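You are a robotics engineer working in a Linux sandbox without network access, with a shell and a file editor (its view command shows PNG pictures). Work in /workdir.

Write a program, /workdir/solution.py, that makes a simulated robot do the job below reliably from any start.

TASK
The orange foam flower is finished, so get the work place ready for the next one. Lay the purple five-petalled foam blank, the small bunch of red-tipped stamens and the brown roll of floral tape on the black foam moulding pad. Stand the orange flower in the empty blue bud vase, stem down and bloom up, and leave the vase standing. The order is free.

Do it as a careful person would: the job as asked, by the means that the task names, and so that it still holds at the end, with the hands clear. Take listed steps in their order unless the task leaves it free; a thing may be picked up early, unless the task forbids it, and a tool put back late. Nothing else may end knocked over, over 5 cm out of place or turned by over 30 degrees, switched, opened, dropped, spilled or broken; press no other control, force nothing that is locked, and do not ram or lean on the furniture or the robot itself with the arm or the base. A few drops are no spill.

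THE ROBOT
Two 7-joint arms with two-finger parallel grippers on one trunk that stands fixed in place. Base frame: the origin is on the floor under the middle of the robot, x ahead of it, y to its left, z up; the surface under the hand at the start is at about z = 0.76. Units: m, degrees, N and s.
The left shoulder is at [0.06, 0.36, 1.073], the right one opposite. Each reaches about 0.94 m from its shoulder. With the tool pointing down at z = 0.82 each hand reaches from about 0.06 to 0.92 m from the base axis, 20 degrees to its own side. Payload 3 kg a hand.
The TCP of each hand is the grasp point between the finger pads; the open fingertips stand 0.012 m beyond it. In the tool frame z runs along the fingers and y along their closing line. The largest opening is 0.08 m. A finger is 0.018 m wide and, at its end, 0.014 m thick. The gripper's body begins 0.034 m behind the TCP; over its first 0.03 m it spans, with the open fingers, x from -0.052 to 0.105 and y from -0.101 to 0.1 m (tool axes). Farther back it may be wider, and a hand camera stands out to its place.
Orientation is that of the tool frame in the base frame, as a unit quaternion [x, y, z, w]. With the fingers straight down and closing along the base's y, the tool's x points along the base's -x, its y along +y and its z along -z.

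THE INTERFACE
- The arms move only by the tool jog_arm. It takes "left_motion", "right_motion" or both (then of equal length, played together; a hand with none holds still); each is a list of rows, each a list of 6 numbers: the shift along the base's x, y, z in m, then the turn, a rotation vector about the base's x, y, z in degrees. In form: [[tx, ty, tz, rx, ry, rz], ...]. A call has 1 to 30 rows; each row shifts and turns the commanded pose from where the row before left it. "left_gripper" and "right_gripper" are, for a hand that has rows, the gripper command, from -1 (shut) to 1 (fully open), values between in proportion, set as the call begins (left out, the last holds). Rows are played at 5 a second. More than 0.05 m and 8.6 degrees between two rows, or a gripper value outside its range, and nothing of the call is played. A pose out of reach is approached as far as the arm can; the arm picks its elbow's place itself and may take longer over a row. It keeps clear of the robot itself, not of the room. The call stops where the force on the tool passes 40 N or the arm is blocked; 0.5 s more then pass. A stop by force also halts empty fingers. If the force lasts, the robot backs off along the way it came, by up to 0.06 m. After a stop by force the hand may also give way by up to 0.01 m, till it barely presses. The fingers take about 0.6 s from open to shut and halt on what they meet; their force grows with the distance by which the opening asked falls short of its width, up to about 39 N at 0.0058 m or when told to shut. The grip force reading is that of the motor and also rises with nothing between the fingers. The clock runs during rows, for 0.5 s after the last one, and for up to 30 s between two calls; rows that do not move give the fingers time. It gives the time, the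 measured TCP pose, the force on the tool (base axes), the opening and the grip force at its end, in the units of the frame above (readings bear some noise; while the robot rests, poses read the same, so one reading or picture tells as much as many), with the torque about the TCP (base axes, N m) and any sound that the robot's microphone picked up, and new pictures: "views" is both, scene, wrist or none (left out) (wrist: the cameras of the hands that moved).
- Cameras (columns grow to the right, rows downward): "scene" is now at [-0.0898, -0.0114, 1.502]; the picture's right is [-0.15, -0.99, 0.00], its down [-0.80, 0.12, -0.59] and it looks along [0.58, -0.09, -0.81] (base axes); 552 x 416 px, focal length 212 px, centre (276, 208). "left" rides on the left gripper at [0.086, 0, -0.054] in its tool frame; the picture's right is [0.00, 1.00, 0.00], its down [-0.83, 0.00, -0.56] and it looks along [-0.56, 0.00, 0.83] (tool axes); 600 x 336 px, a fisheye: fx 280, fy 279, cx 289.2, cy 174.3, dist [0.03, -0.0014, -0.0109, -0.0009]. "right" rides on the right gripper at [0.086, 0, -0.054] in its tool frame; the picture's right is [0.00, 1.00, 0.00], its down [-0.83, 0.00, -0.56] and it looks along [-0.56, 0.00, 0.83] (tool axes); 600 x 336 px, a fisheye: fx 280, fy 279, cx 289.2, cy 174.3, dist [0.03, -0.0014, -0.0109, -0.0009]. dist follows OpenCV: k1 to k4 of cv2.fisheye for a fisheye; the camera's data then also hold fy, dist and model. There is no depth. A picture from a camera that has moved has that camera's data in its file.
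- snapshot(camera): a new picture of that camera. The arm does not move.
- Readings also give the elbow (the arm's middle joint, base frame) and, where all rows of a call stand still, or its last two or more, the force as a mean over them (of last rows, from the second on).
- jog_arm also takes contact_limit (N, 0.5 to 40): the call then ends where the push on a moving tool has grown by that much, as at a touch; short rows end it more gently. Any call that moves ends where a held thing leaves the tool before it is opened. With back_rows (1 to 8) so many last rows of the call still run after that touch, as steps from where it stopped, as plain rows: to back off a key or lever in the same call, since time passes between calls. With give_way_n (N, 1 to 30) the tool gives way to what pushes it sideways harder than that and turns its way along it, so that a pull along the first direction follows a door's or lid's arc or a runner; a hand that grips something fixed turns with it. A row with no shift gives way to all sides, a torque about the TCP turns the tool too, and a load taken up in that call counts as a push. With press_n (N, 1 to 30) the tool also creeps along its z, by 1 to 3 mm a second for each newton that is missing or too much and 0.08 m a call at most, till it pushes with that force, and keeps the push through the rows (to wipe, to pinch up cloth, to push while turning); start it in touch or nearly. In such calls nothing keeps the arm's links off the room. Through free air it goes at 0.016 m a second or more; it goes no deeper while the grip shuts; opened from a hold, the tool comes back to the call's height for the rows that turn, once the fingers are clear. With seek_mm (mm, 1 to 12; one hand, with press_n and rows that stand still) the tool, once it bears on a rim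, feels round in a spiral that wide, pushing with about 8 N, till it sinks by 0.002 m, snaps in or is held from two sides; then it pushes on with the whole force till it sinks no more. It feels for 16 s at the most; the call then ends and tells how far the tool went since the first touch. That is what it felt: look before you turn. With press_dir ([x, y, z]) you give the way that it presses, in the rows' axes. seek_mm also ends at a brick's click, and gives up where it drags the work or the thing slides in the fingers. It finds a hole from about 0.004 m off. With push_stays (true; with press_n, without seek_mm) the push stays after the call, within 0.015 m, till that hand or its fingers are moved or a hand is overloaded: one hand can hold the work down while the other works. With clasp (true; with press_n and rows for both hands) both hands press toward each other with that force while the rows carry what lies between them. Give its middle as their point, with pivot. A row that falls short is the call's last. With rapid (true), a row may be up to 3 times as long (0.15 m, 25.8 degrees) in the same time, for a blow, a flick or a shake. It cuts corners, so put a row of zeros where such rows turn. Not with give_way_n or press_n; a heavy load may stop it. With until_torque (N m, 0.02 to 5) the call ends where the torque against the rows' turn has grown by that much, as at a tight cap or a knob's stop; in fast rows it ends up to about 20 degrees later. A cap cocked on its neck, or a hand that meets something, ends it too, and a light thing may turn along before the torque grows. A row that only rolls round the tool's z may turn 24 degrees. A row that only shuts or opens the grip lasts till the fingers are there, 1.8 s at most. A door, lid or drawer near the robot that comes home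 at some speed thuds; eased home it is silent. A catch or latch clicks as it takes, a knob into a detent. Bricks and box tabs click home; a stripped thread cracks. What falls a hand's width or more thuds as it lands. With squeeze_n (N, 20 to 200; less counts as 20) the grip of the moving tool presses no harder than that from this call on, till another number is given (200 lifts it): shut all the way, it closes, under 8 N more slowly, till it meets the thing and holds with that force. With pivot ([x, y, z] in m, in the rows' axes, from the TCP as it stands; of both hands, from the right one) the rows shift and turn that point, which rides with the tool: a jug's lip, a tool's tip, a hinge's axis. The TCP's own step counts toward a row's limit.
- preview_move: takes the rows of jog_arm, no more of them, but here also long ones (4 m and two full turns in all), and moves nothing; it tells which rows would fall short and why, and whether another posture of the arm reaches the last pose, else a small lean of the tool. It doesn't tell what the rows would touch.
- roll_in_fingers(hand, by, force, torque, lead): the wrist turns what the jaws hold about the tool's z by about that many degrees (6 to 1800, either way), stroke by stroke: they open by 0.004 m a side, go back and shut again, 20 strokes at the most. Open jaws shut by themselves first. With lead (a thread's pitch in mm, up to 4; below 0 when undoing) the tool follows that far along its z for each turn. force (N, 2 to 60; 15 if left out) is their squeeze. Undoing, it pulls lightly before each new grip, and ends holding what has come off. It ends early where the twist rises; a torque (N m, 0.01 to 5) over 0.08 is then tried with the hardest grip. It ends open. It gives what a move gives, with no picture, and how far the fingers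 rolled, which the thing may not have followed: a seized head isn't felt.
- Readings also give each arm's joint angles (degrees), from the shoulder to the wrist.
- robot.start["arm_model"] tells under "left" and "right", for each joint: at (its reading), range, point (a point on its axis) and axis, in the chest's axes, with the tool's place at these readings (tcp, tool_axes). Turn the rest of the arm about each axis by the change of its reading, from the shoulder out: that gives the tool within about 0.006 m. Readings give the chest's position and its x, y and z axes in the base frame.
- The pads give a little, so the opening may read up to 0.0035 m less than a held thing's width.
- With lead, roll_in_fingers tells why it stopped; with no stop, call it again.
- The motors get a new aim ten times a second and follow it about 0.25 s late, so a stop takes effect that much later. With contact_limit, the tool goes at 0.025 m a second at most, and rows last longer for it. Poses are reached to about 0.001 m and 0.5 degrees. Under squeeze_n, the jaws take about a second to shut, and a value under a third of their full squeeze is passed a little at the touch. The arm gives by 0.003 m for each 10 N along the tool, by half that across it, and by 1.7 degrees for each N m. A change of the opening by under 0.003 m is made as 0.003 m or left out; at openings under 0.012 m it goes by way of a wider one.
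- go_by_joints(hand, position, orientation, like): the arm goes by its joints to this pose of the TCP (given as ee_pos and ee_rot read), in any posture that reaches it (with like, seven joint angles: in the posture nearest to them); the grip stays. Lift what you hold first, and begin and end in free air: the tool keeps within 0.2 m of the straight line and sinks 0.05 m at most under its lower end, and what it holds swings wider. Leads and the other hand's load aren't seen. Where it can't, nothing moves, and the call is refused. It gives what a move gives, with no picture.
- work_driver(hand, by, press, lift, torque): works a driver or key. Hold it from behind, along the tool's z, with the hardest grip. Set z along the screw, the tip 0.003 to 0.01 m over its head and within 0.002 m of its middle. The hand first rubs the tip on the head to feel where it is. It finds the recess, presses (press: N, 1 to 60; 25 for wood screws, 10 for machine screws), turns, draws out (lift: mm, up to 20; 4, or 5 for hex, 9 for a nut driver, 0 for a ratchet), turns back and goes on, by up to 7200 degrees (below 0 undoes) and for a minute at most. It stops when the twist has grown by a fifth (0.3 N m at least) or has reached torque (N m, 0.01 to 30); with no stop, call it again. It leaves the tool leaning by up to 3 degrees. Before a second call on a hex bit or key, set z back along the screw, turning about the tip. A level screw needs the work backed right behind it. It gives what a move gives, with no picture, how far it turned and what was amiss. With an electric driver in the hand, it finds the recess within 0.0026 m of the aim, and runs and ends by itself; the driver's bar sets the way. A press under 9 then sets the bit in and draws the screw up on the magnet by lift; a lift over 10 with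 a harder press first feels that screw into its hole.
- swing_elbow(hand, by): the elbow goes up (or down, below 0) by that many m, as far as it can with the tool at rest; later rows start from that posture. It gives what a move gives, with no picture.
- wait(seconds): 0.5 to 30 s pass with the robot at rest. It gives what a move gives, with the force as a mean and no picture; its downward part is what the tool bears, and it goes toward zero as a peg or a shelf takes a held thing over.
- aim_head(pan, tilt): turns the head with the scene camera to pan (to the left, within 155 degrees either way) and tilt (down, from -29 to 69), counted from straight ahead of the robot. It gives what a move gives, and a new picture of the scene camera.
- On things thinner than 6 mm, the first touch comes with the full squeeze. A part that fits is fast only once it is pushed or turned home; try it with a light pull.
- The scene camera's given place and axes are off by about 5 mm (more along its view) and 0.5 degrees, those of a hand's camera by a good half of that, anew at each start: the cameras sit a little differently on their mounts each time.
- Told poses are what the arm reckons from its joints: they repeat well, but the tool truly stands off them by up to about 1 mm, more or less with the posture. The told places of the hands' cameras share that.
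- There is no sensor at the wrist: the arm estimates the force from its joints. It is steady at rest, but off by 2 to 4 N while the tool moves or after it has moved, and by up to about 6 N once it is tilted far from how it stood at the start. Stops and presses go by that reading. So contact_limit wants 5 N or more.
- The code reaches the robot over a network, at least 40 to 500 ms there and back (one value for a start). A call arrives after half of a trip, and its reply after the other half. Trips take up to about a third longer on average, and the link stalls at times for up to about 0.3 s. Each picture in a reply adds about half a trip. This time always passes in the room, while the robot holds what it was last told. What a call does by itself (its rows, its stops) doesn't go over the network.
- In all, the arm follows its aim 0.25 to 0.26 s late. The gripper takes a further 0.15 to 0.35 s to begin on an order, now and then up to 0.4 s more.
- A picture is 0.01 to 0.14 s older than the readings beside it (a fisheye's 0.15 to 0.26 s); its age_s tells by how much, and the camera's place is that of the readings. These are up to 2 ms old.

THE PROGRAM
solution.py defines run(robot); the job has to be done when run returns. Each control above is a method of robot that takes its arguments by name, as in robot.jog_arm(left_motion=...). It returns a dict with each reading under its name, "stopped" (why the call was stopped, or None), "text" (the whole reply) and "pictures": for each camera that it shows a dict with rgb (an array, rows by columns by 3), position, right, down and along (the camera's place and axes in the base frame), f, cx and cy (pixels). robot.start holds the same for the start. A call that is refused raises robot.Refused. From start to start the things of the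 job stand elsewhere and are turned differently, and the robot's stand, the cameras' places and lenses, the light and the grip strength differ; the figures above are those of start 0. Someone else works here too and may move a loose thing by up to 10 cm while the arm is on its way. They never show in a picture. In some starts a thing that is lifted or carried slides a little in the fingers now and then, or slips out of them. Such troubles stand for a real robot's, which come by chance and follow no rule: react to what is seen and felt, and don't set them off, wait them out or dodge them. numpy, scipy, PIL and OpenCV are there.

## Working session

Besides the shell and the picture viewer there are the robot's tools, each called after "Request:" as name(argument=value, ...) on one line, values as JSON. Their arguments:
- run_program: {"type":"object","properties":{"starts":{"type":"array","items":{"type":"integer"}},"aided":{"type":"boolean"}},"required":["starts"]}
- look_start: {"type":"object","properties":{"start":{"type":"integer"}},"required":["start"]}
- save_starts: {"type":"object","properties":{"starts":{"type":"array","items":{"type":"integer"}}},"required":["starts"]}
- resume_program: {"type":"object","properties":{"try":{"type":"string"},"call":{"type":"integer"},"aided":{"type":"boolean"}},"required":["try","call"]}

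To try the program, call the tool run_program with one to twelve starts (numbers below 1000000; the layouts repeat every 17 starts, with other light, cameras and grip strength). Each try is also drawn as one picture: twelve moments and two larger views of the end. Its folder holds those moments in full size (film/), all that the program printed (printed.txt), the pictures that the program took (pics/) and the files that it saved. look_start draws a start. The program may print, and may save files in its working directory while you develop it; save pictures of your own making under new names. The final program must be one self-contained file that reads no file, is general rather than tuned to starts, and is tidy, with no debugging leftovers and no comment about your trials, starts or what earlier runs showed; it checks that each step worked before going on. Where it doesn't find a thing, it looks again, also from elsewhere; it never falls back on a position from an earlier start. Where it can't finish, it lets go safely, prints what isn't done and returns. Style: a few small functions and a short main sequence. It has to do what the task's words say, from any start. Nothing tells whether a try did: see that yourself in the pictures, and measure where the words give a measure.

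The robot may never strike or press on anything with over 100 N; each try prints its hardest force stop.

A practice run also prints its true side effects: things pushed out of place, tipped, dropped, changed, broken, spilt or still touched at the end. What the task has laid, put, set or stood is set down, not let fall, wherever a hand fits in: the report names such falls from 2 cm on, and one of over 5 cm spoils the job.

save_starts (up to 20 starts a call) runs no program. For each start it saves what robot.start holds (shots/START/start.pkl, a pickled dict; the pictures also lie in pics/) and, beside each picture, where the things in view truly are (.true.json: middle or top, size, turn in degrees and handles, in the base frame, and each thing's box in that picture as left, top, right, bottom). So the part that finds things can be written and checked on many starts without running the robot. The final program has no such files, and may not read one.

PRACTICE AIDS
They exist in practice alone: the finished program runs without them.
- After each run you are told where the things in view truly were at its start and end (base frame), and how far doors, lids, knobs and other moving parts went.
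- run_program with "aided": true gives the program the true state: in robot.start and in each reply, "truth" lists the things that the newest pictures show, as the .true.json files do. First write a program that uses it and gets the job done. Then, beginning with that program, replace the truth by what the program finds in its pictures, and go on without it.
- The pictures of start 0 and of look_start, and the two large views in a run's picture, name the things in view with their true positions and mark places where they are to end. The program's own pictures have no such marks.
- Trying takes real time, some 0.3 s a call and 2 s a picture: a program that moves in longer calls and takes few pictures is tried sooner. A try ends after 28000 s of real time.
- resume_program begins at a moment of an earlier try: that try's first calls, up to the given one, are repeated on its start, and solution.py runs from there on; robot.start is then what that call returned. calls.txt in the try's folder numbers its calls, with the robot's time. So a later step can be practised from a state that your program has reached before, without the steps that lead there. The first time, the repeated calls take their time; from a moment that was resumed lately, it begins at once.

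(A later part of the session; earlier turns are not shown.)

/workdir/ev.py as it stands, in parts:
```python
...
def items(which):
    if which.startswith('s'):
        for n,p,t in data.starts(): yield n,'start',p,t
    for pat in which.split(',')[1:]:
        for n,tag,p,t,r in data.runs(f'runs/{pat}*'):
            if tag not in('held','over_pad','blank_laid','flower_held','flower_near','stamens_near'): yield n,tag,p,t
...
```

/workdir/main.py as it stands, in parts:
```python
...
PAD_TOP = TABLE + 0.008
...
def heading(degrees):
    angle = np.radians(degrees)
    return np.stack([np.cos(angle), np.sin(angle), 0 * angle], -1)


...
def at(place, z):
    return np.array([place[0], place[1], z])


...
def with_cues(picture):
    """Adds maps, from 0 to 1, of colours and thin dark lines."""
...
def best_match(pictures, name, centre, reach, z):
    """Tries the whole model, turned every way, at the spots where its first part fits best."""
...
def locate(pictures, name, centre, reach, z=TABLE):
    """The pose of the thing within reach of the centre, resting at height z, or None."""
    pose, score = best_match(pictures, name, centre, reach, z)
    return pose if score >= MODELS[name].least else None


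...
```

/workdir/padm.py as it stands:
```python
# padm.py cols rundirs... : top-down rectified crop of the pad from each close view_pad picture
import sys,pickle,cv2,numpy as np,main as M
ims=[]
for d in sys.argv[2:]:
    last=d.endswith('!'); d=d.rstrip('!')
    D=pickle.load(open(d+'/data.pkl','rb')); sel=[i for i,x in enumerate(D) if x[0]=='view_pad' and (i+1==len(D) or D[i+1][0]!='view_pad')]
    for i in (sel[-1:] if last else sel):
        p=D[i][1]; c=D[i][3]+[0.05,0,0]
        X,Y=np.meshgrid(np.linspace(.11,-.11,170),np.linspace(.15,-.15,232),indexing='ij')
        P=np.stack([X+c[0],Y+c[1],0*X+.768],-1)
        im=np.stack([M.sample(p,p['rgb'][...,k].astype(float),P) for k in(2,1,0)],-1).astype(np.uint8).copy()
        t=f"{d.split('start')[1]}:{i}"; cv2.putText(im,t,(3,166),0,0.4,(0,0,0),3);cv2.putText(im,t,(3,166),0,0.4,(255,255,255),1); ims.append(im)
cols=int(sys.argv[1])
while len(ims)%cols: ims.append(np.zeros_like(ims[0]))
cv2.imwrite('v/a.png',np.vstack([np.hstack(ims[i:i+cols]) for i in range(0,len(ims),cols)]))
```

```bash
cd /workdir; python3 moved.py runs/042*; cat hook.py; cat lg.sh; ls runs/042_start114
```

```text
042_start114 rel 0.7913 0.7898 0.7817 settle 3 | SLIP@108; 18:stamens [42, 286] s0.75
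042_start118 rel 0.7915 0.7887 0.7823 settle 9 | SLIP@115; 17:stamens [115, 64] s0.97
042_start119 rel 0.7911 0.7899 0.7819 settle 9 | 
042_start120 rel 0.7915 0.7887 0.7825 settle 8 | 
042_start121 rel 0.7909 0.7889 0.7816 settle 4 | 
042_start122 rel 0.7912 0.7888 0.7825 settle 3 | 

# ---- development hook
import pickle as _pk, inspect as _insp
_PICS,_LOG=[],[]
def _look(self):
    r=self.robot.snapshot(camera=self.side); p=r["pictures"][self.side]
    _PICS.append((_insp.stack()[1].function,p,r.get("truth"),self.position,self.read("ee_rot"))); _LOG.append(f"PIC {len(_PICS)-1} {_PICS[-1][0]}")
    return with_cues(p)
Hand.look=_look
_bm=best_match
def best_match(pictures,name,centre,reach,z):
    q,s=_bm(pictures,name,centre,reach,z); _LOG.append(f"   {name} {q.round(4).tolist()} {s:.2f}"); return q,s
_se=stem_end
def stem_end(pictures,grip):
    e=_se(pictures,grip); _LOG.append(f"   stem_end {None if e is None else (e-grip).round(4)} grip {grip}"); return e
_play=Hand.play
def _p(self,rows,opening=None,**o):
    st=_play(self,rows,opening,**o); r=self.reply; h=self.side
    _LOG.append(f"{r['time_s']:.0f} {h[0]} {'/'.join(f.function for f in _insp.stack()[1:4][::-1])} {r[h+'_ee_pos']} a{self.angles().round(0)} F{r[h+'_force']} o{r[h+'_opening']} {r[h+'_finger_force']} q{np.round(r[h+'_joint angles']).astype(int).tolist()} {'STOP '+st[:110] if st else ''} {r.get('sound') or ''}")
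    return st
Hand.play=_p
_run=run
def run(robot):
    try: _run(robot)
    finally:
        _pk.dump(_PICS,open('data.pkl','wb')); open('log.txt','w').write('\n'.join(_LOG)+'\n')
# lg.sh run pattern before after
grep -h -B${3:-0} -A${4:-0} -E "$2" runs/$1/log.txt | sed -E 's/ q\[[^]]*\]//; s/stopped in row/row/; s/\((right|left) hand\): the//; s/head_for//; s/lay_on_pad\///' | cut -c1-170
calls.txt
data.pkl
film
film.png
log.txt
pics
printed.txt
solution.py
```

```bash
cd /workdir; cat runs/042_start114/printed.txt | cut -c1-600; python3 padm.py 5 runs/042_start114; grep -E "PIC|   " runs/042_start114/log.txt | head -120 | cut -c1-110
```

```text
stamens: stopped in row 3 (right hand): the held thing left the tool; the commanded pose is now the measured one
All done.
PIC 0 view_pad
   pad [0.7486, -0.0068, 5.375] 0.95
PIC 1 view_pad
   pad [0.7504, -0.0068, 5.9] 0.95
   purple blank on the pad [0.7765, -0.1031, 0.0] 0.37
   tape roll on the pad [0.7369, 0.0352, 0.0] 0.36
   stamens on the pad [0.7245, -0.1155, 20.07] 0.23
   vase [0.7152, 0.1461, 0.0] 0.84
   raised bloom [0.6852, 0.1161, 0.0] 0.00
PIC 2 find
   purple blank [0.544, -0.1024, 8.2286] 0.85
PIC 3 hover_over
   purple blank [0.5451, -0.1021, 8.5625] 0.91
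PIC 4 lay_on_pad
   pad [0.7464, -0.0015, 6.2] 0.80
PIC 5 view_pad
   pad [0.7493, -0.0054, 5.225] 0.95
PIC 6 view_pad
   pad [0.7524, -0.004, 5.675] 0.98
   purple blank on the pad [0.7277, -0.0276, 0.0] 0.99
   tape roll on the pad [0.7386, 0.039, 0.0] 0.41
   stamens on the pad [0.7127, -0.0578, 117.2625] 0.18
   vase [0.7169, 0.1503, 0.0] 0.83
   raised bloom [0.6869, 0.1203, 0.0] 0.00
PIC 7 find
   tape roll [0.4315, 0.062, 0.0] 0.89
PIC 8 hover_over
   tape roll [0.4313, 0.0632, 0.0] 0.88
PIC 9 lay_on_pad
   pad [0.7731, -0.0112, 6.95] 0.66
PIC 10 view_pad
   pad [0.7469, -0.0078, 5.375] 0.89
PIC 11 view_pad
   pad [0.7501, -0.0071, 5.55] 0.89
   purple blank on the pad [0.7225, -0.0316, 0.0] 0.99
   tape roll on the pad [0.7801, -0.0624, 0.0] 0.91
   stamens on the pad [0.8337, -0.0224, -142.25] 0.30
   vase [0.715, 0.1453, 0.0] 0.84
   raised bloom [0.685, 0.1153, 0.0] 0.00
PIC 12 find
   stamens [0.651, 0.0331, 8.2812] 0.30
PIC 13 find
   stamens [0.5072, -0.3653, 173.525] 0.82
PIC 14 hover_over
   stamens [0.5074, -0.3646, 173.05] 0.79
PIC 15 view_pad
   pad [0.7503, -0.0068, 5.0625] 0.90
PIC 16 view_pad
   pad [0.7524, -0.0052, 5.575] 0.92
   purple blank on the pad [0.7254, -0.0295, 0.0] 0.99
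   tape roll on the pad [0.7828, -0.0611, 0.0] 0.91
   stamens on the pad [0.7803, -0.0605, 167.75] 0.32
   vase [0.7167, 0.1488, 0.0] 0.83
   raised bloom [0.6867, 0.1188, 0.0] 0.00
PIC 17 find
   stamens [0.5422, -0.0734, 20.9333] 0.68
PIC 18 hover_over
   stamens [0.547, -0.0756, 19.25] 0.75
PIC 19 lay_on_pad
   pad [0.748, -0.0143, 6.0] 0.79
PIC 20 view_pad
   pad [0.7486, -0.0061, 4.9125] 0.92
PIC 21 view_pad
   pad [0.7515, -0.0068, 4.3] 0.92
   purple blank on the pad [0.7255, -0.0299, 0.0] 0.99
   tape roll on the pad [0.8007, -0.0744, 0.0] 0.92
   stamens on the pad [0.7247, -0.0853, 7.0] 1.00
   vase [0.7164, 0.1481, 0.0] 0.83
   raised bloom [0.6864, 0.1181, 0.0] 0.00
   vase [0.7164, 0.1481, 0.0] 0.83
PIC 22 find
   flower [0.6194, 0.1724, -0.425] 0.96
PIC 23 hover_over
   flower [0.6179, 0.1725, -0.5393] 0.89
180 l stand_flower/move/head_for [0.5874, 0.1728, 0.9918] a[-80.   0.] F[0.7, 0.5, -0.5] o0.0017 28.6 q[-2, 8,
PIC 24 side_views
PIC 25 side_views
   vase [0.7196, 0.1454, 0.0] 0.85
   stem_end [ 0.0014 -0.0031 -0.125 ] grip [0.7162 0.1479 1.0215]
PIC 26 side_views
PIC 27 side_views
   vase [0.7193, 0.1459, 0.0] 0.85
   stem_end [ 0.0021 -0.0005 -0.125 ] grip [0.7183 0.1486 0.9672]
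PIC 28 view_pad
   pad [0.7493, -0.0061, 4.6] 0.92
PIC 29 view_pad
   pad [0.7525, -0.0059, 5.2267] 0.92
   purple blank on the pad [0.7276, -0.0287, 0.0] 0.99
   tape roll on the pad [0.8002, -0.0749, 0.0] 0.91
   stamens on the pad [0.7251, -0.0858, 9.0102] 1.00
   vase [0.7167, 0.1485, 0.0] 0.86
   raised bloom [0.6893, 0.1318, 0.0] 1.00
```

View /workdir/v/a.png

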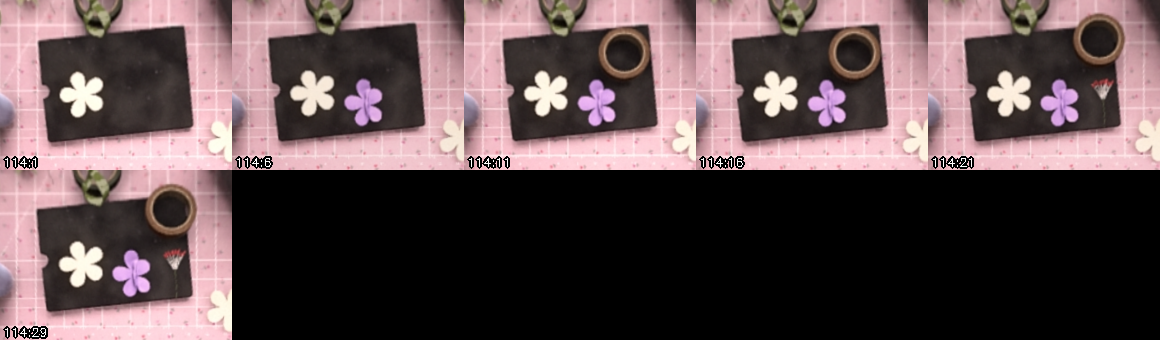

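```bash
cd /workdir; sh lg.sh 042_start114 "PIC 8 " 0 22; echo ....; sh lg.sh 042_start114 "PIC 18 " 0 25
```

```text
PIC 8 hover_over
   tape roll [0.4313, 0.0632, 0.0] 0.88
56 r move/ [0.4309, 0.0343, 0.808] a[0. 4.] F[-0.9, 1.2, -0.4] o0.0295 0.1  
58 r take/touch/ [0.4315, 0.0343, 0.7763] a[0. 5.] F[-1.2, 1.0, -0.7] o0.0295 0.0  
60 r take/touch/ [0.4315, 0.0344, 0.773] a[0. 4.] F[-1.1, 1.7, 0.2] o0.0298 0.0 STOP row 6  force on the tool changed by as much as was asked; the commanded pose now l 
62 r take/grip/stay [0.4315, 0.0344, 0.773] a[0. 4.] F[-1.1, 1.3, -0.2] o0.0082 29.1  
63 r move/ [0.4308, 0.0334, 0.8091] a[0. 4.] F[0.3, -0.4, -0.7] o0.0082 29.0  
64 r move/ [0.577, -0.0335, 0.8082] a[6. 5.] F[-0.5, 0.9, -0.5] o0.0082 29.8  
66 r move/ [0.7859, -0.0328, 0.8089] a[6. 5.] F[0.6, -0.2, -0.7] o0.0082 29.5  
PIC 9 lay_on_pad
   pad [0.7731, -0.0112, 6.95] 0.66
69 r settle/ [0.7858, -0.0334, 0.7892] a[6. 5.] F[-1.7, -0.8, -0.3] o0.0082 29.2  
70 r let_go/stay [0.7856, -0.0335, 0.7898] a[6. 5.] F[-1.5, -0.2, -0.3] o0.0182 0.1  
72 r move/ [0.7869, -0.0338, 0.8342] a[6. 5.] F[-0.2, 2.0, -0.2] o0.0182 0.1  
74 r run/park/ [0.7867, -0.0333, 1.0513] a[6. 5.] F[-0.3, 1.3, 0.9] o0.0182 0.1  
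77 r run/park/ [0.4201, -0.3997, 1.0492] a[0. 0.] F[0.7, 2.1, -1.7] o0.0799 0.1  
79 l run/park/ [0.4199, 0.4499, 1.05] a[0. 0.] F[-0.5, -0.9, 0.1] o0.0799 0.1  
80 l run/park/ [0.4199, 0.4499, 1.05] a[0. 0.] F[-0.5, -0.9, 0.1] o0.0799 0.0  
84 r run/view_pad/ [0.5798, -0.0817, 1.05] a[-0. -0.] F[-0.1, 0.2, -0.2] o0.0799 0.0  
PIC 10 view_pad
   pad [0.7469, -0.0078, 5.375] 0.89
86 r run/view_pad/ [0.6973, -0.0068, 1.0296] a[ 0. -0.] F[-0.2, 0.6, -0.9] o0.0799 0.0  
PIC 11 view_pad
....
PIC 18 hover_over
   stamens [0.547, -0.0756, 19.25] 0.75
129 r move/ [0.5727, -0.0676, 0.8007] a[19.  0.] F[0.0, 0.4, 0.3] o0.043 0.1  
131 r take/touch/ [0.5717, -0.0672, 0.776] a[19.  0.] F[-1.1, 0.0, -1.1] o0.043 0.1  
133 r take/touch/ [0.5723, -0.0679, 0.7726] a[19. -0.] F[-0.8, 0.7, -0.4] o0.043 0.2 STOP row 5  force on the tool changed by as much as was asked; the commanded pose now
135 r take/grip/stay [0.5723, -0.0679, 0.7728] a[19. -0.] F[-1.0, 0.7, -0.2] o0.0269 17.3  
136 r move/ [0.5712, -0.0672, 0.8003] a[19.  0.] F[0.7, 0.6, -1.4] o0.0269 17.7  
137 r move/ [0.5721, -0.0826, 0.8018] a[6. 0.] F[-0.9, 0.0, -0.7] o0.0269 17.4  
138 r move/ [0.7503, -0.0828, 0.8012] a[ 6. -0.] F[-2.0, -0.4, -0.8] o0.0269 17.0  
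PIC 19 lay_on_pad
   pad [0.748, -0.0143, 6.0] 0.79
141 r settle/ [0.7495, -0.0823, 0.7817] a[ 6. -0.] F[-1.6, 0.0, -1.5] o0.0269 17.7  
142 r let_go/stay [0.7495, -0.0824, 0.7817] a[ 6. -0.] F[-1.6, 0.0, -1.5] o0.0358 0.1  
144 r move/ [0.7497, -0.0831, 0.8274] a[6. 0.] F[-0.2, 0.5, -1.2] o0.0358 0.0  
145 r run/park/ [0.7495, -0.0824, 1.0498] a[ 6. -0.] F[0.5, 1.2, -1.3] o0.0358 0.0  
148 r run/park/ [0.4202, -0.4005, 1.0495] a[-0.  0.] F[0.4, 0.3, -0.4] o0.0797 0.1  
150 l run/park/ [0.4197, 0.45, 1.0502] a[0. 0.] F[0.6, -1.0, -1.3] o0.0799 0.1  
151 l run/park/ [0.4197, 0.45, 1.0502] a[0. 0.] F[0.6, -1.0, -1.3] o0.0799 0.1  
154 r run/view_pad/ [0.5797, -0.0786, 1.0499] a[0. 0.] F[-1.1, -0.2, -0.7] o0.0797 0.0  
PIC 20 view_pad
   pad [0.7486, -0.0061, 4.9125] 0.92
156 r run/view_pad/ [0.699, -0.0072, 1.0296] a[-0. -0.] F[0.4, 0.7, -1.6] o0.0797 0.0  
PIC 21 view_pad
   pad [0.7515, -0.0068, 4.3] 0.92
   purple blank on the pad [0.7255, -0.0299, 0.0] 0.99
   tape roll on the pad [0.8007, -0.0744, 0.0] 0.92
```

```bash
cd /workdir; python3 - <<'E'
import pickle,numpy as np,cv2
P=pickle.load(open('runs/042_start114/data.pkl','rb'))
ims=[cv2.cvtColor(P[i][1]['rgb'],cv2.COLOR_RGB2BGR) for i in (7,8,9,19)]
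cv2.imwrite('v/a.png',np.vstack([np.hstack(ims[:2]),np.hstack(ims[2:])]))
E
ls runs/042_start114/film runs/042_start114/pics | head -50; cat moved.py
```

```text
runs/042_start114/film:
00_0s.png
01_16s.png
02_33s.png
03_49s.png
04_69s.png
05_90s.png
06_102s.png
07_122s.png
08_144s.png
09_169s.png
10_201s.png
11_231s.png

runs/042_start114/pics:
000_left.json
000_left.png
000_right.json
000_right.png
000_scene.json
000_scene.png
010_right.json
010_right.png
012_right.json
012_right.png
016_right.json
016_right.png
019_right.json
019_right.png
030_right.json
030_right.png
044_right.json
044_right.png
046_right.json
046_right.png
050_right.json
050_right.png
054_right.json
054_right.png
063_right.json
063_right.png
077_right.json
077_right.png
079_right.json
079_right.png
083_right.json
083_right.png
086_right.json
086_right.png
090_right.json
# report finds that differ from the layout's start positions, slips and failures
import sys,re,glob,json,numpy as np,ev
L={}
for d in glob.glob('shots/*'):
    n=int(d.split('/')[1]); T={}
    for f in glob.glob(d+'/pics/*.true.json'): T.update(ev.truths(json.load(open(f))['things']))
    L.setdefault(n%17,{}).update(T)
for d in sys.argv[1:]:
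    n=int(d.split('start')[1]); T=L[n%17]; out=[]; tag=''; last={}
    for l in open(d+'/log.txt'):
        if l.startswith('PIC'): tag=l.split()[2]; k=l.split()[1]
        m=re.match(r'   ([a-z ]+) \[([^]]*)\] ([0-9.]+)',l)
        if m and m[1] in T and (tag=='hover_over' or m[1] in('vase','pad') and tag in('view_pad','side_views')):
            q=np.array(eval(m[2])); e=(q-T[m[1]])[:2]
            if np.hypot(*e)>0.02 and float(m[3])>0.6 and np.hypot(*(e-last.get(m[1],0)))>0.02: out.append(f"{k}:{m[1]} {(1000*e).round().astype(int).tolist()} s{m[3]}"); last[m[1]]=e
        if 'held thing left' in l: out.append('SLIP@'+l.split()[0])
    zs=[]; prev=''
    for l in open(d+'/log.txt'):
        if 'lay_on_pad/let_go' in l: zs.append(re.search(r', (0\.[0-9]+)\] a',l)[1])
    print(d[5:],'rel',' '.join(zs),'settle',sum('settle' in l for l in open(d+'/log.txt')),'|','; '.join(out))
```

View /workdir/v/a.png

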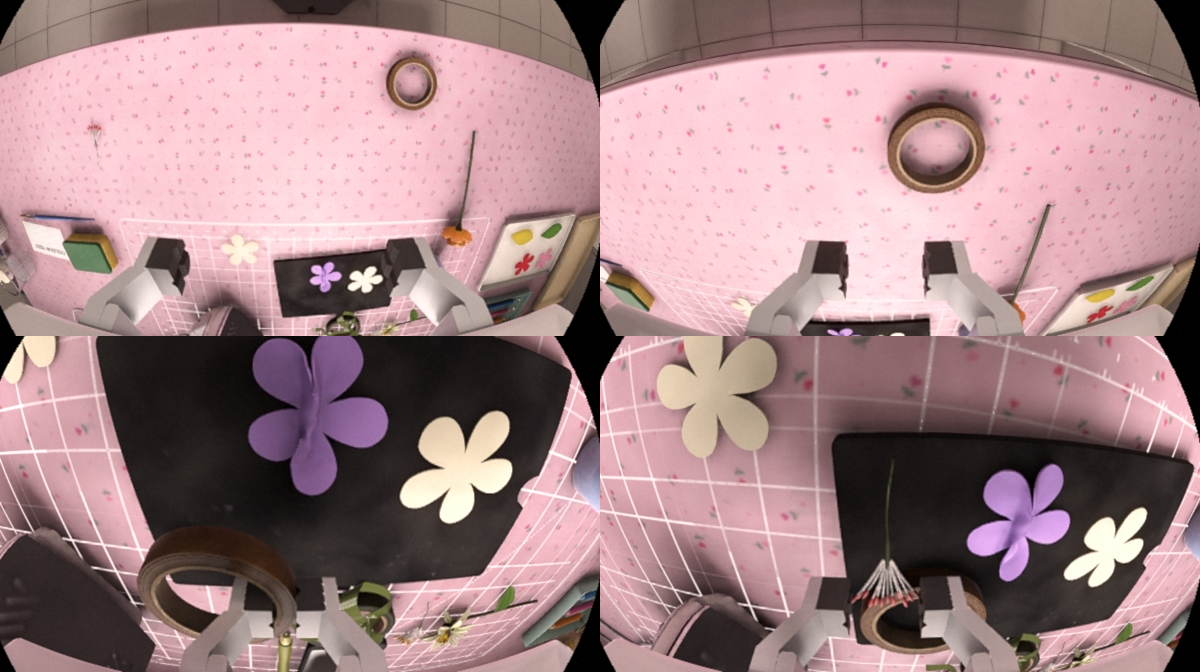

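```bash
cd /workdir; for d in runs/0[1-4]*_start*; do [ -f $d/log.txt ] && python3 moved.py $d 2>/dev/null; done | grep -E "\| .+" | sed -E 's/rel.*\|/|/' | cut -c1-200; echo; for d in runs/0[1-4]*_start*; do grep -H -v "All done" $d/printed.txt 2>/dev/null | cut -c1-150; done | tail -70
```

```text
010_start15 | SLIP@STOP
010_start3 | SLIP@STOP; SLIP@STOP
010_start7 | SLIP@STOP; SLIP@STOP; SLIP@STOP
011_start15 | SLIP@STOP
011_start7 | SLIP@STOP; SLIP@STOP
012_start24 | SLIP@76; 11:stamens [42, 1] s0.90
017_start43 | SLIP@76; 12:stamens [100, 101] s0.84
017_start44 | SLIP@96; 13:stamens [35, 178] s0.98; 36:stamens [-20, 183] s0.94
017_start52 | 11:purple blank [182, 73] s0.96; SLIP@126; 43:purple blank [197, 37] s0.96; 51:purple blank [170, 74] s0.93; 59:stamens [172, -142] s0.90; 73:purple blank [188, 35] s0.88; 81:purple blan
018_start44 | SLIP@STOP; SLIP@STOP; SLIP@STOP
018_start52 | SLIP@STOP; SLIP@STOP; SLIP@STOP
019_start102 | 17:stamens [274, 317] s0.99
019_start103 | 22:tape roll [6, -98] s0.85
031_start112 | 18:tape roll [21, 93] s0.92
040_start114 | SLIP@113; 18:stamens [85, 311] s0.75
040_start115 | SLIP@152; 17:stamens [46, 150] s0.96
040_start117 | 12:tape roll [97, -6] s0.88
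040_start118 | SLIP@144
040_start119 | 7:purple blank [10, 78] s0.85; SLIP@132; 21:stamens [37, 202] s0.97; SLIP@168
042_start114 | SLIP@108; 18:stamens [42, 286] s0.75
042_start118 | SLIP@115; 17:stamens [115, 64] s0.97

runs/027_start103/printed.txt:RESULT n5 0.0060 -0.0701 z0.7828 0.773/4 low[0, 0, 0] | o0.0367 f0.0 REL[0, 0, 0] 6653 bunch[0, 1, -2, 0, -1] up [0, 0, 
runs/028_start103/printed.txt:RESULT n5 0.0119 -0.0666 z0.7825 0.773/5 low[0, 0, 0] | o0.0367 f0.1 REL[0, 0, 0] 6653 bunch[0, 0, -2, 1, -3] up [0, 0, 
runs/029_start103/printed.txt:RESULT n4 0.0127 -0.0663 z0.7817 0.772/4 low[0, 0, 0] | o0.0367 f0.0 REL[0, 1, 0] 6653 bunch[0, 0, -1, 0, -2] up [0, 0, 
runs/030_start103/printed.txt:RESULT n1 0.0106 -0.0737 z0.7817 0.772/5 low[0, 0, 0] | o0.0367 f0.1 REL[0, 0, 0] 6653 bunch[0, 1, -1, -1, -3] up [0, 0,
runs/031_start112/printed.txt:tape roll: it is not between the fingers
runs/032_start106/printed.txt:held [ 0.7166 -0.0762  0.7828] 0.0266 [([0.744, -0.074, 0.773], 94.0, 6, [0.768, 0.778])] 6653
runs/032_start106/printed.txt:open [ 0.7165 -0.0764  0.7827] 0.0357 [([0.744, -0.075, 0.771], 94.0, 3, [0.767, 0.775])] 6653
runs/032_start106/printed.txt:wait [ 0.7165 -0.0764  0.7827] 0.0357 [([0.744, -0.075, 0.771], 94.0, 3, [0.767, 0.775])] 6653
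runs/032_start106/printed.txt:wait [ 0.7165 -0.0763  0.7827] 0.0357 [([0.744, -0.075, 0.771], 94.0, 3, [0.767, 0.775])] 6653
runs/032_start106/printed.txt:wait [ 0.7165 -0.0763  0.7827] 0.0357 [([0.744, -0.075, 0.771], 94.0, 3, [0.767, 0.775])] 6653
runs/032_start106/printed.txt:up [ 0.7165 -0.0763  0.8292] 0.0357 [([0.744, -0.075, 0.772], 94.0, 2, [0.768, 0.776])] 6653
runs/032_start106/printed.txt:wait [ 0.7167 -0.0762  0.8297] 0.0357 [([0.744, -0.075, 0.772], 94.0, 2, [0.768, 0.776])] 6653
runs/033_start106/printed.txt:start [ 0.7166 -0.0762  0.7824] 0.0357 [([0.729, -0.053, 0.799], 107.0, 76, [0.765, 0.833])] 6653
runs/033_start106/printed.txt:up [ 0.7169 -0.076   0.8305] 0.0357 [([0.729, -0.053, 0.799], 107.0, 76, [0.765, 0.833])] 6653
runs/033_start106/printed.txt:high [ 0.7163 -0.0762  1.0499] 0.0357 [([0.729, -0.053, 0.799], 107.0, 76, [0.765, 0.833])] 6653
runs/033_start106/printed.txt:wait [ 0.7164 -0.0761  1.0498] 0.0357 [([0.729, -0.053, 0.799], 107.0, 76, [0.765, 0.833])] 6653
runs/033_start106/printed.txt:wait [ 0.7164 -0.0761  1.0498] 0.0357 [([0.729, -0.053, 0.799], 107.0, 76, [0.765, 0.833])] 6653
runs/033_start106/printed.txt:wait [ 0.7164 -0.0761  1.0498] 0.0357 [([0.729, -0.053, 0.799], 107.0, 76, [0.765, 0.833])] 6653
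runs/033_start106/printed.txt:wait [ 0.7164 -0.0761  1.0498] 0.0357 [([0.729, -0.053, 0.799], 107.0, 76, [0.765, 0.833])] 6653
runs/033_start106/printed.txt:wait [ 0.7164 -0.0761  1.0498] 0.0357 [([0.729, -0.053, 0.799], 107.0, 76, [0.765, 0.833])] 6653
runs/033_start106/printed.txt:wait [ 0.7164 -0.0761  1.0498] 0.0357 [([0.729, -0.053, 0.799], 107.0, 76, [0.765, 0.833])] 6653
runs/034_start103/printed.txt:RESULT n7 0.0391 0.0384 z0.7859 0.771/0 low[0, 2, 0] | o0.0357 f0.1 REL[0, 0, 0] 6653 bunch[0, 0, 0, 0, 0] up [0, 0, 0]
runs/035_start103/printed.txt:RESULT n9 0.0391 0.0378 z0.7868 0.777/5 low[0, 0, 0] | o0.0367 f0.1 REL[0, 0, 0] 6653 bunch[0, 0, -6, -1, -3] up [0, 0, 
runs/035_start103/printed.txt:[]
runs/036_start113/printed.txt:Traceback (most recent call last):
runs/036_start113/printed.txt:  File "<frozen runpy>", line 203, in _run_module_as_main
runs/036_start113/printed.txt:  File "<frozen runpy>", line 88, in _run_code
runs/036_start113/printed.txt:    got = runpy.run_path("solution.py")["run"](Robot())
runs/036_start113/printed.txt:  File "solution.py", line 612, in run
runs/036_start113/printed.txt:    out.append(f"h{h} z{z} t{B['t'][2]}/{B['t'][3]:.0f} low{d(A,B)} REL{d(B,C)} wait{d(C,D)} grip{d(D,E)} up{d(E,F)} o{R
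runs/036_start113/printed.txt:                                                                        ~^^^^^
runs/036_start113/printed.txt:  File "solution.py", line 603, in d
runs/036_start113/printed.txt:    def d(A,B): return diff(A,B)+[int(round(1000*np.abs(A['s']-B['s'])[:3].max())) if 's' in A and 's' in B else -1]
runs/036_start113/printed.txt:                       ~~~~^^^^^
runs/036_start113/printed.txt:  File "solution.py", line 563, in diff
runs/036_start113/printed.txt:    return [int(round(1000*np.abs(A['pad']-B['pad']).max()))]+[int(round(1000*np.abs(a-b).max())) for a,b in zip(A['b'],
runs/036_start113/printed.txt:                                           ~^^^^^^^
runs/036_start113/printed.txt:KeyError: 'pad'
runs/040_start114/printed.txt:stamens: stopped in row 3 (right hand): the held thing left the tool; the commanded pose is now the measured one
runs/040_start115/printed.txt:stamens: stopped in row 6 (right hand): the held thing left the tool; the commanded pose is now the measured one
runs/040_start117/printed.txt:tape roll: it is not between the fingers
runs/040_start117/printed.txt:flower: the left hand cannot reach [0.6  0.13 0.91]
runs/040_start118/printed.txt:purple blank: it is not between the fingers
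runs/040_start118/printed.txt:stamens: stopped in row 6 (right hand): the held thing left the tool; the commanded pose is now the measured one
runs/040_start119/printed.txt:purple blank: it is not between the fingers
runs/040_start119/printed.txt:purple blank: something is in the fingers' way
runs/040_start119/printed.txt:stamens: stopped in row 8 (right hand): the held thing left the tool; the commanded pose is now the measured one
runs/040_start119/printed.txt:purple blank: it is nowhere to be seen
runs/040_start119/printed.txt:purple blank: the right hand cannot reach [ 0.83 -0.05  1.02]
runs/040_start119/printed.txt:purple blank: it is nowhere to be seen
runs/040_start119/printed.txt:purple blank: the right hand cannot reach [ 0.83 -0.05  1.02]
runs/040_start119/printed.txt:purple blank: the right hand cannot reach [ 0.83 -0.05  1.02]
runs/040_start119/printed.txt:purple blank: the right hand cannot reach [ 0.83 -0.06  1.02]
runs/040_start119/printed.txt:purple blank: the right hand cannot reach [ 0.83 -0.05  1.02]
runs/040_start119/printed.txt:purple blank: it is nowhere to be seen
runs/040_start119/printed.txt:Not done: purple blank
runs/041_start117/printed.txt:yaw [0.4871 0.0735 0.9925] [-80.  -0.] [6, 0, 28, 131, 0, 49, -46] [0.13 0.31 1.39]
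runs/041_start117/printed.txt:pitch [0.4964 0.0934 1.0022] [-80.  27.] [8, -6, 21, 141, 44, 35, -86] [0.1  0.33 1.4 ]
runs/041_start117/printed.txt:pitch [0.5065 0.1132 1.0117] [-80.  55.] [7, -6, 12, 143, 82, 47, -124] [0.1  0.34 1.4 ]
runs/041_start117/printed.txt:pitch [0.5164 0.1339 1.0226] [-80.  82.] [2, 0, 4, 144, 99, 74, -145] [0.14 0.35 1.39]
runs/041_start117/printed.txt:vase [0.6126 0.0548 1.0226] [-80.  82.] [7, 16, 8, 123, 103, 66, -140] [0.22 0.33 1.36]
runs/041_start117/printed.txt:low [0.6123 0.1244 0.9594] [-80.  82.] [2, 22, 4, 125, 98, 73, -147] [0.25 0.35 1.34]
runs/041_start117/printed.txt:v [0.6299 0.1302 1.0225] [-80.  82.] [2, 16, 4, 123, 96, 73, -139] [0.23 0.35 1.35]
runs/041_start117/printed.txt:v [0.7196 0.2803 1.0217] [-80.  82.] [-8, 30, -2, 102, 85, 86, -132] [0.29 0.4  1.3 ]
runs/041_start117/printed.txt:v [0.8309 0.0494 1.022 ] [-80.  82.] [7, 51, 6, 69, 89, 65, -118] [0.35 0.31 1.21]
runs/041_start117/printed.txt:v [0.7199 0.0302 1.0219] [-80.  82.] [8, 32, 8, 99, 98, 63, -132] [0.29 0.32 1.3 ]
runs/041_start117/printed.txt:v [0.6104 0.0306 1.0216] [-80.  82.] [7, 17, 11, 122, 105, 63, -141] [0.22 0.32 1.35]
runs/042_start114/printed.txt:stamens: stopped in row 3 (right hand): the held thing left the tool; the commanded pose is now the measured one
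runs/042_start118/printed.txt:stamens: stopped in row 4 (right hand): the held thing left the tool; the commanded pose is now the measured one
```

```bash
cd /workdir; grep -E -A1 "PIC.*(find|hover_over)" runs/040_start114/log.txt | grep -v "^--" | paste - - | cut -c1-120; python3 padm.py 6 runs/042_start122! runs/042_start118! runs/042_start119! runs/042_start120! runs/042_start121!
```

```text
PIC 2 find	   purple blank [0.5436, -0.1034, 8.0935] 0.85
PIC 3 hover_over	   purple blank [0.5454, -0.1023, 8.8615] 0.91
PIC 7 find	   tape roll [0.4314, 0.0616, 0.0] 0.90
PIC 8 hover_over	   tape roll [0.4313, 0.0639, 0.0] 0.87
PIC 12 find	   stamens [0.6687, 0.0632, -78.25] 0.35
PIC 13 find	   stamens [0.501, -0.3644, 174.6333] 0.75
PIC 14 hover_over	   stamens [0.4996, -0.3633, 171.705] 0.77
PIC 17 find	   stamens [0.5823, -0.0468, -100.4479] 0.66
PIC 18 hover_over	   stamens [0.5899, -0.0511, -101.3625] 0.75
PIC 22 find	   flower [0.6196, 0.1716, -0.625] 0.96
PIC 23 hover_over	   flower [0.618, 0.1718, -1.3083] 0.89
```

View /workdir/v/a.png

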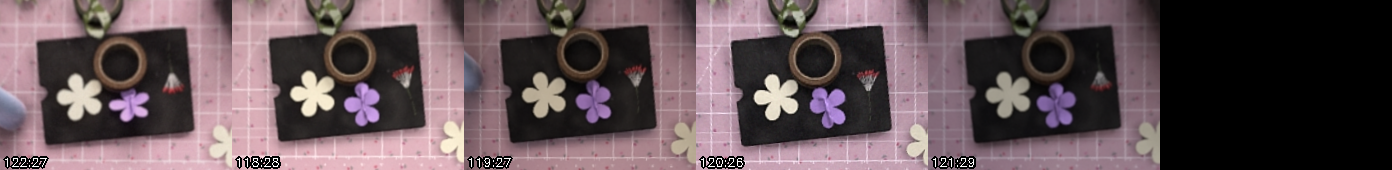

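```bash
cd /workdir; grep -E "PIC" runs/042_start122/log.txt | paste -sd' ' | cut -c1-600; python3 - <<'E'
import pickle,numpy as np,cv2
P=pickle.load(open('runs/042_start122/data.pkl','rb'))
idx=[i for i,p in enumerate(P) if p[0]=='lay_on_pad']
print(idx)
ii=[idx[0],idx[0]+2,idx[1],idx[1]+2]
ims=[cv2.cvtColor(P[i][1]['rgb'],cv2.COLOR_RGB2BGR) for i in ii]
cv2.imwrite('v/a.png',np.vstack([np.hstack(ims[:2]),np.hstack(ims[2:])]))
E
sh lg.sh 042_start122 "lay_on_pad/let_go" 5 1 | head -24
```

```text
PIC 0 view_pad PIC 1 view_pad PIC 2 find PIC 3 hover_over PIC 4 lay_on_pad PIC 5 view_pad PIC 6 view_pad PIC 7 find PIC 8 hover_over PIC 9 lay_on_pad PIC 10 view_pad PIC 11 view_pad PIC 12 find PIC 13 find PIC 14 hover_over PIC 15 lay_on_pad PIC 16 view_pad PIC 17 view_pad PIC 18 find PIC 19 hover_over PIC 20 side_views PIC 21 side_views PIC 22 side_views PIC 23 side_views PIC 24 side_views PIC 25 side_views PIC 26 view_pad PIC 27 view_pad
[4, 9, 15]
28 r move/ [0.5468, -0.1249, 0.8109] a[4. 0.] F[-1.1, -1.0, 3.2] o0.0019 42.5  
30 r move/ [0.7214, -0.1261, 0.8101] a[4. 0.] F[-1.0, 0.3, 2.3] o0.0019 42.9  
PIC 4 lay_on_pad
   pad [0.7456, -0.1075, 6.625] 0.81
32 r settle/ [0.7212, -0.1269, 0.7912] a[4. 0.] F[-0.6, 1.2, 4.3] o0.0019 43.3  
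34 r let_go/stay [0.7212, -0.1269, 0.7912] a[4. 0.] F[-0.7, 1.1, 4.2] o0.0277 0.1  
35 r move/ [0.7204, -0.1248, 0.836] a[4. 0.] F[-0.3, -1.0, 0.7] o0.0277 0.1  
--
63 r move/ [0.5717, -0.1365, 0.8081] a[4. 0.] F[-2.2, -1.4, 1.8] o0.008 43.0  
65 r move/ [0.7817, -0.1368, 0.8082] a[4. 0.] F[-2.7, -0.3, 2.8] o0.008 43.2  
PIC 9 lay_on_pad
   pad [0.7552, -0.1022, 4.575] 0.86
67 r settle/ [0.7815, -0.1365, 0.7888] a[4. 0.] F[-2.4, 0.6, 2.3] o0.008 43.4  
69 r let_go/stay [0.7815, -0.1365, 0.7888] a[4. 0.] F[-2.6, 0.3, 2.7] o0.0179 0.1  
70 r move/ [0.781, -0.1369, 0.8343] a[4. 0.] F[-1.5, -1.1, 1.9] o0.0179 0.0  
--
106 r move/ [0.5579, -0.1786, 0.8008] a[ 6. -0.] F[-0.3, -1.7, 3.8] o0.0266 21.5  
107 r move/ [0.7445, -0.177, 0.8009] a[6. 0.] F[-2.1, -0.6, 3.3] o0.0266 21.4  
PIC 15 lay_on_pad
   pad [0.7442, -0.1035, 5.475] 0.75
110 r settle/ [0.7453, -0.1778, 0.7825] a[5. 0.] F[-1.0, -0.2, 4.1] o0.0266 21.3  
112 r let_go/stay [0.7453, -0.1778, 0.7825] a[5. 0.] F[-1.2, -0.2, 4.2] o0.0365 0.0  
113 r move/ [0.7454, -0.1777, 0.8266] a[5. 0.] F[-0.7, -0.6, 2.7] o0.0365 0.0  
```

View /workdir/v/a.png

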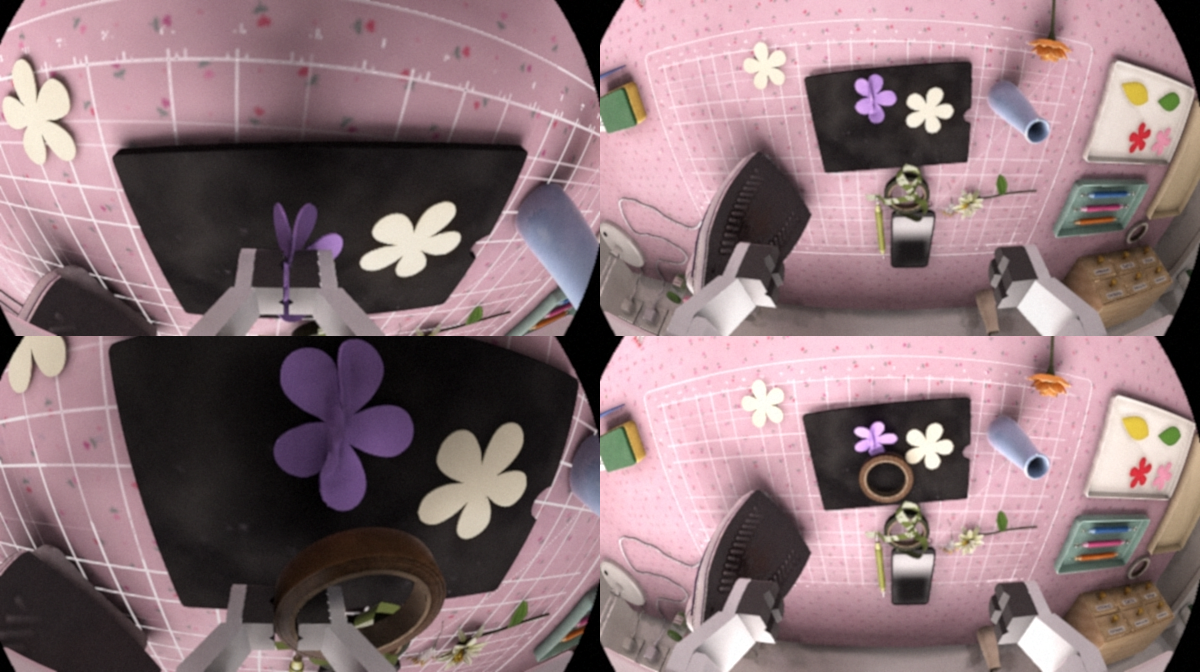

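```bash
cd /workdir; python3 - <<'E'
import json,glob
for f in glob.glob('shots/40/pics/*scene*.true.json'):
    for t in json.load(open(f))['things']:
        print({k:v for k,v in t.items() if k!='box'})
E
cat > held.py <<'E'
import pickle,numpy as np,sys,glob
from main import *
for d in sorted(glob.glob('runs/04[02]_start*'))+sorted(glob.glob('runs/031_start*')):
    P=pickle.load(open(d+'/data.pkl','rb'))
    for i,p in enumerate(P):
        if p[0]=='lay_on_pad':
            pic=with_cues(p[1]); pos=p[3]
            q,s=best_match([pic],'tape roll',pos,0.04,pos[2]-0.012)
            if s<0.45: continue
            R=Rotation.from_quat(p[4]).as_matrix(); yaw=np.degrees(np.arctan2(-R[0,1],R[1,1]))
            off=heading(yaw+np.array([0,90]))@at(q-pos,0)
            out=f"{d[5:]} {i} z{pos[2]:.3f} off {(off*1000).round(1)} s{s:.2f}"
            if i+2<len(P) and P[i+2][0]=='view_pad':
                v=with_cues(P[i+2][1]); pad=locate([v],'pad',pos,0.15)
                if pad is not None:
                    M=heading(pad[2]+np.array([0,90]))
                    t,_=best_match([v],'tape roll on the pad',pad,0.1,PAD_TOP); b,_=best_match([v],'purple blank on the pad',pad,0.1,PAD_TOP)
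                    out+=f" landed-held {(M@at(t-q,0)*1000).round(0)} tape {(M@at(t-pad,0)*1000).round(0)} blank {(M@at(b-pad,0)*1000).round(0)} gap {np.linalg.norm((t-b)[:2])*1000:.0f}"
            print(out)
E
python3 held.py
```

```text
{'name': 'floral tape roll', 'centre': [0.495, -0.213, 0.766], 'size': [0.065, 0.065, 0.012], 'yaw': 146.0, 'tilt': 0, 'foot_top_z': [0.76, 0.772]}
{'name': 'moulding pad', 'centre': [0.807, -0.153, 0.766], 'corners': [[0.883, -0.244, 0.766], [0.863, -0.051, 0.766], [0.731, -0.064, 0.765], [0.751, -0.256, 0.763]], 'top_z': 0.768}
{'name': 'foam flower blank', 'centre': [0.6, -0.25, 0.76], 'corners': [[0.629, -0.242, 0.76], [0.575, -0.234, 0.76], [0.576, -0.269, 0.76], [0.613, -0.277, 0.76]], 'top_z': 0.76, 'own_corners': [[0.576, -0.269, 0.76], [0.61, -0.278, 0.76], [0.63, -0.245, 0.76], [0.601, -0.221, 0.76]], 'lies_open': 1.0}
{'name': 'stamen bunch', 'centre': [0.535, -0.509, 0.763], 'size': [0.029, 0.064, 0.006], 'yaw': 122.0, 'tilt': 2, 'foot_top_z': [0.759, 0.767]}
{'name': 'foam flower', 'centre': [0.628, 0.023, 0.775], 'size': [0.054, 0.048, 0.174], 'yaw': -90.0, 'tilt': 82, 'foot_top_z': [0.736, 0.813]}
{'name': 'blue bud vase', 'top': [0.825, 0.048, 0.768], 'size': [0.018, 0.018], 'yaw': -49.0}
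{'name': 'bud vase', 'centre': [0.825, 0.048, 0.812], 'size': [0.042, 0.042, 0.1], 'yaw': -49.0, 'tilt': 0, 'foot_top_z': [0.762, 0.862]}
{'name': 'foam leaf', 'centre': [0.736, 0.21, 0.764], 'corners': [[0.751, 0.237, 0.764], [0.742, 0.247, 0.764], [0.727, 0.174, 0.764], [0.729, 0.173, 0.764]], 'top_z': 0.764, 'own_corners': [[0.725, 0.234, 0.764], [0.721, 0.192, 0.764], [0.742, 0.188, 0.764], [0.755, 0.227, 0.764]], 'lies_open': 1.0}
{'name': 'blank tray', 'centre': [0.775, 0.26, 0.767], 'size': [0.24, 0.16, 0.014], 'yaw': -90.0, 'tilt': 0, 'foot_top_z': [0.76, 0.774]}
{'name': 'foam leaf', 'centre': [0.735, 0.312, 0.764], 'corners': [[0.741, 0.275, 0.764], [0.731, 0.349, 0.764], [0.721, 0.339, 0.764], [0.739, 0.275, 0.764]], 'top_z': 0.764, 'own_corners': [[0.717, 0.33, 0.764], [0.727, 0.29, 0.764], [0.748, 0.293, 0.764], [0.747, 0.335, 0.764]], 'lies_open': 1.0}
{'name': 'foam flower blank', 'centre': [0.811, 0.26, 0.764], 'corners': [[0.84, 0.252, 0.764], [0.798, 0.287, 0.764], [0.781, 0.253, 0.764], [0.809, 0.23, 0.764]], 'top_z': 0.764, 'own_corners': [[0.781, 0.256, 0.764], [0.805, 0.231, 0.764], [0.839, 0.249, 0.764], [0.827, 0.284, 0.764]], 'lies_open': 1.0}
{'name': 'foam flower blank', 'centre': [0.733, -0.305, 0.763], 'corners': [[0.761, -0.316, 0.763], [0.723, -0.277, 0.763], [0.702, -0.309, 0.763], [0.728, -0.334, 0.763]], 'top_z': 0.763, 'own_corners': [[0.702, -0.306, 0.763], [0.724, -0.333, 0.763], [0.76, -0.319, 0.763], [0.752, -0.283, 0.763]], 'lies_open': 1.0}
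{'name': 'foam flower blank', 'centre': [0.791, -0.11, 0.769], 'corners': [[0.812, -0.132, 0.769], [0.794, -0.081, 0.769], [0.764, -0.098, 0.769], [0.774, -0.134, 0.769]], 'top_z': 0.769, 'own_corners': [[0.764, -0.098, 0.769], [0.772, -0.132, 0.769], [0.81, -0.134, 0.769], [0.818, -0.097, 0.769]], 'lies_open': 1.0}
{'name': 'foam flower blank', 'centre': [0.811, 0.334, 0.764], 'corners': [[0.84, 0.341, 0.764], [0.813, 0.363, 0.764], [0.782, 0.343, 0.764], [0.797, 0.308, 0.764]], 'top_z': 0.764, 'own_corners': [[0.783, 0.346, 0.764], [0.791, 0.312, 0.764], [0.83, 0.31, 0.764], [0.837, 0.347, 0.764]], 'lies_open': 1.0}
{'name': 'ball tool', 'centre': [0.923, 0.24, 0.77], 'size': [0.011, 0.011, 0.147], 'yaw': 90.0, 'tilt': 90, 'foot_top_z': [0.764, 0.775]}
{'name': 'finished foam flower', 'centre': [0.923, 0.006, 0.773], 'size': [0.138, 0.074, 0.024], 'yaw': -90.0, 'tilt': 1, 'foot_top_z': [0.76, 0.787]}
040_start114 9 z0.809 off [-10.1  18.3] s0.64 landed-held [ 3. 10.] tape [26. -3.] blank [-25. -22.] gap 55
040_start114 19 z0.809 off [ 5.7 33.6] s0.52 landed-held [35. 38.] tape [26. -3.] blank [-27. -16.] gap 54
040_start115 9 z0.810 off [-4. 21.] s0.73 landed-held [1. 6.] tape [31. -6.] blank [-30. -14.] gap 62
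040_start115 18 z0.810 off [ 9.5 36.4] s0.53 landed-held [35. 27.] tape [ 30. -10.] blank [-33. -17.] gap 63
040_start116 9 z0.810 off [-1.5 20.9] s0.78 landed-held [3. 2.] tape [ 32. -10.] blank [ 91. -60.] gap 77
040_start116 14 z0.811 off [-6.8 33.6] s0.52 landed-held [32. 30.] tape [ 33. -10.] blank [ 91. -59.] gap 76
040_start117 13 z0.810 off [-7.1 20.9] s0.69 landed-held [5. 7.] tape [29. -7.] blank [-24. -17.] gap 53
040_start117 18 z0.810 off [ 4.3 31.5] s0.52 landed-held [39. 36.] tape [29. -7.] blank [-25. -16.] gap 54
040_start118 13 z0.810 off [-5.6 22.7] s0.74 landed-held [1. 7.] tape [27. -5.] blank [-29. -20.] gap 58
040_start119 12 z0.811 off [-3.  21.5] s0.66 landed-held [ 1. 11.] tape [32. -3.] blank [ 65. -53.] gap 59
040_start119 22 z0.810 off [ 7.6 33.2] s0.55 landed-held [43. 37.] tape [36. -4.] blank [ 64. -53.] gap 56
042_start114 9 z0.809 off [ -8.2 -23.3] s0.64 landed-held [-0. -6.] tape [ 24. -58.] blank [-30. -22.] gap 66
042_start114 19 z0.801 off [-0.6 25. ] s0.47 landed-held [ 52. -21.] tape [ 44. -72.] blank [-27. -21.] gap 87
042_start118 9 z0.808 off [-4.8 23.5] s0.75 landed-held [-0.  4.] tape [25. -5.] blank [-30. -20.] gap 57
042_start118 18 z0.801 off [-3.6 38.5] s0.55 landed-held [22. 28.] tape [26. -7.] blank [-29. -20.] gap 57
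042_start119 9 z0.808 off [-5.6 20.2] s0.65 landed-held [11.  5.] tape [ 35. -11.] blank [-24. -21.] gap 60
042_start119 15 z0.802 off [-0.2 42. ] s0.57 landed-held [27. 21.] tape [ 35. -11.] blank [-25. -21.] gap 60
042_start120 9 z0.809 off [-2.3 28.4] s0.81 landed-held [-2.  2.] tape [27. -5.] blank [-28. -18.] gap 56
042_start120 14 z0.801 off [-0.4 43.3] s0.56 landed-held [20. 25.] tape [26. -4.] blank [-28. -16.] gap 56
042_start121 9 z0.809 off [-4.9 22.7] s0.74 landed-held [-0.  7.] tape [28. -7.] blank [-28. -18.] gap 57
042_start121 15 z0.801 off [13.1 36.2] s0.54 landed-held [29. 31.] tape [29. -7.] blank [-28. -17.] gap 57
042_start122 9 z0.808 off [-5.5 22.2] s0.78 landed-held [3. 9.] tape [24. -5.] blank [-27. -17.] gap 52
042_start122 15 z0.801 off [10.5 40.5] s0.52 landed-held [25. 25.] tape [25. -5.] blank [-26. -16.] gap 52
031_start106 14 z0.811 off [-1.4 23.4] s0.73 landed-held [1. 7.] tape [27. -3.] blank [-33. -17.] gap 61
031_start107 15 z0.811 off [-3.3 21.1] s0.72 landed-held [6. 4.] tape [35. -4.] blank [-83.  27.] gap 122
031_start108 15 z0.809 off [-1.4 19.9] s0.76 landed-held [3. 2.] tape [ 32. -14.] blank [-91. -10.] gap 123
031_start109 14 z0.810 off [-8.1 20. ] s0.69 landed-held [ 6. -1.] tape [ 27. -19.] blank [-26. -21.] gap 53
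031_start110 14 z0.809 off [-4.9 22.1] s0.72 landed-held [1. 8.] tape [24. -0.] blank [84. 70.] gap 92
031_start111 14 z0.811 off [-7.2 22.8] s0.72 landed-held [3. 6.] tape [25. -5.] blank [-28. -18.] gap 55
031_start112 19 z0.810 off [-1.5 24.8] s0.78 landed-held [-1.  3.] tape [27. -5.] blank [ 87. -58.] gap 80
031_start113 15 z0.810 off [-9.1 23.2] s0.74 landed-held [5. 1.] tape [ 33. -20.] blank [-33. -18.] gap 66
```

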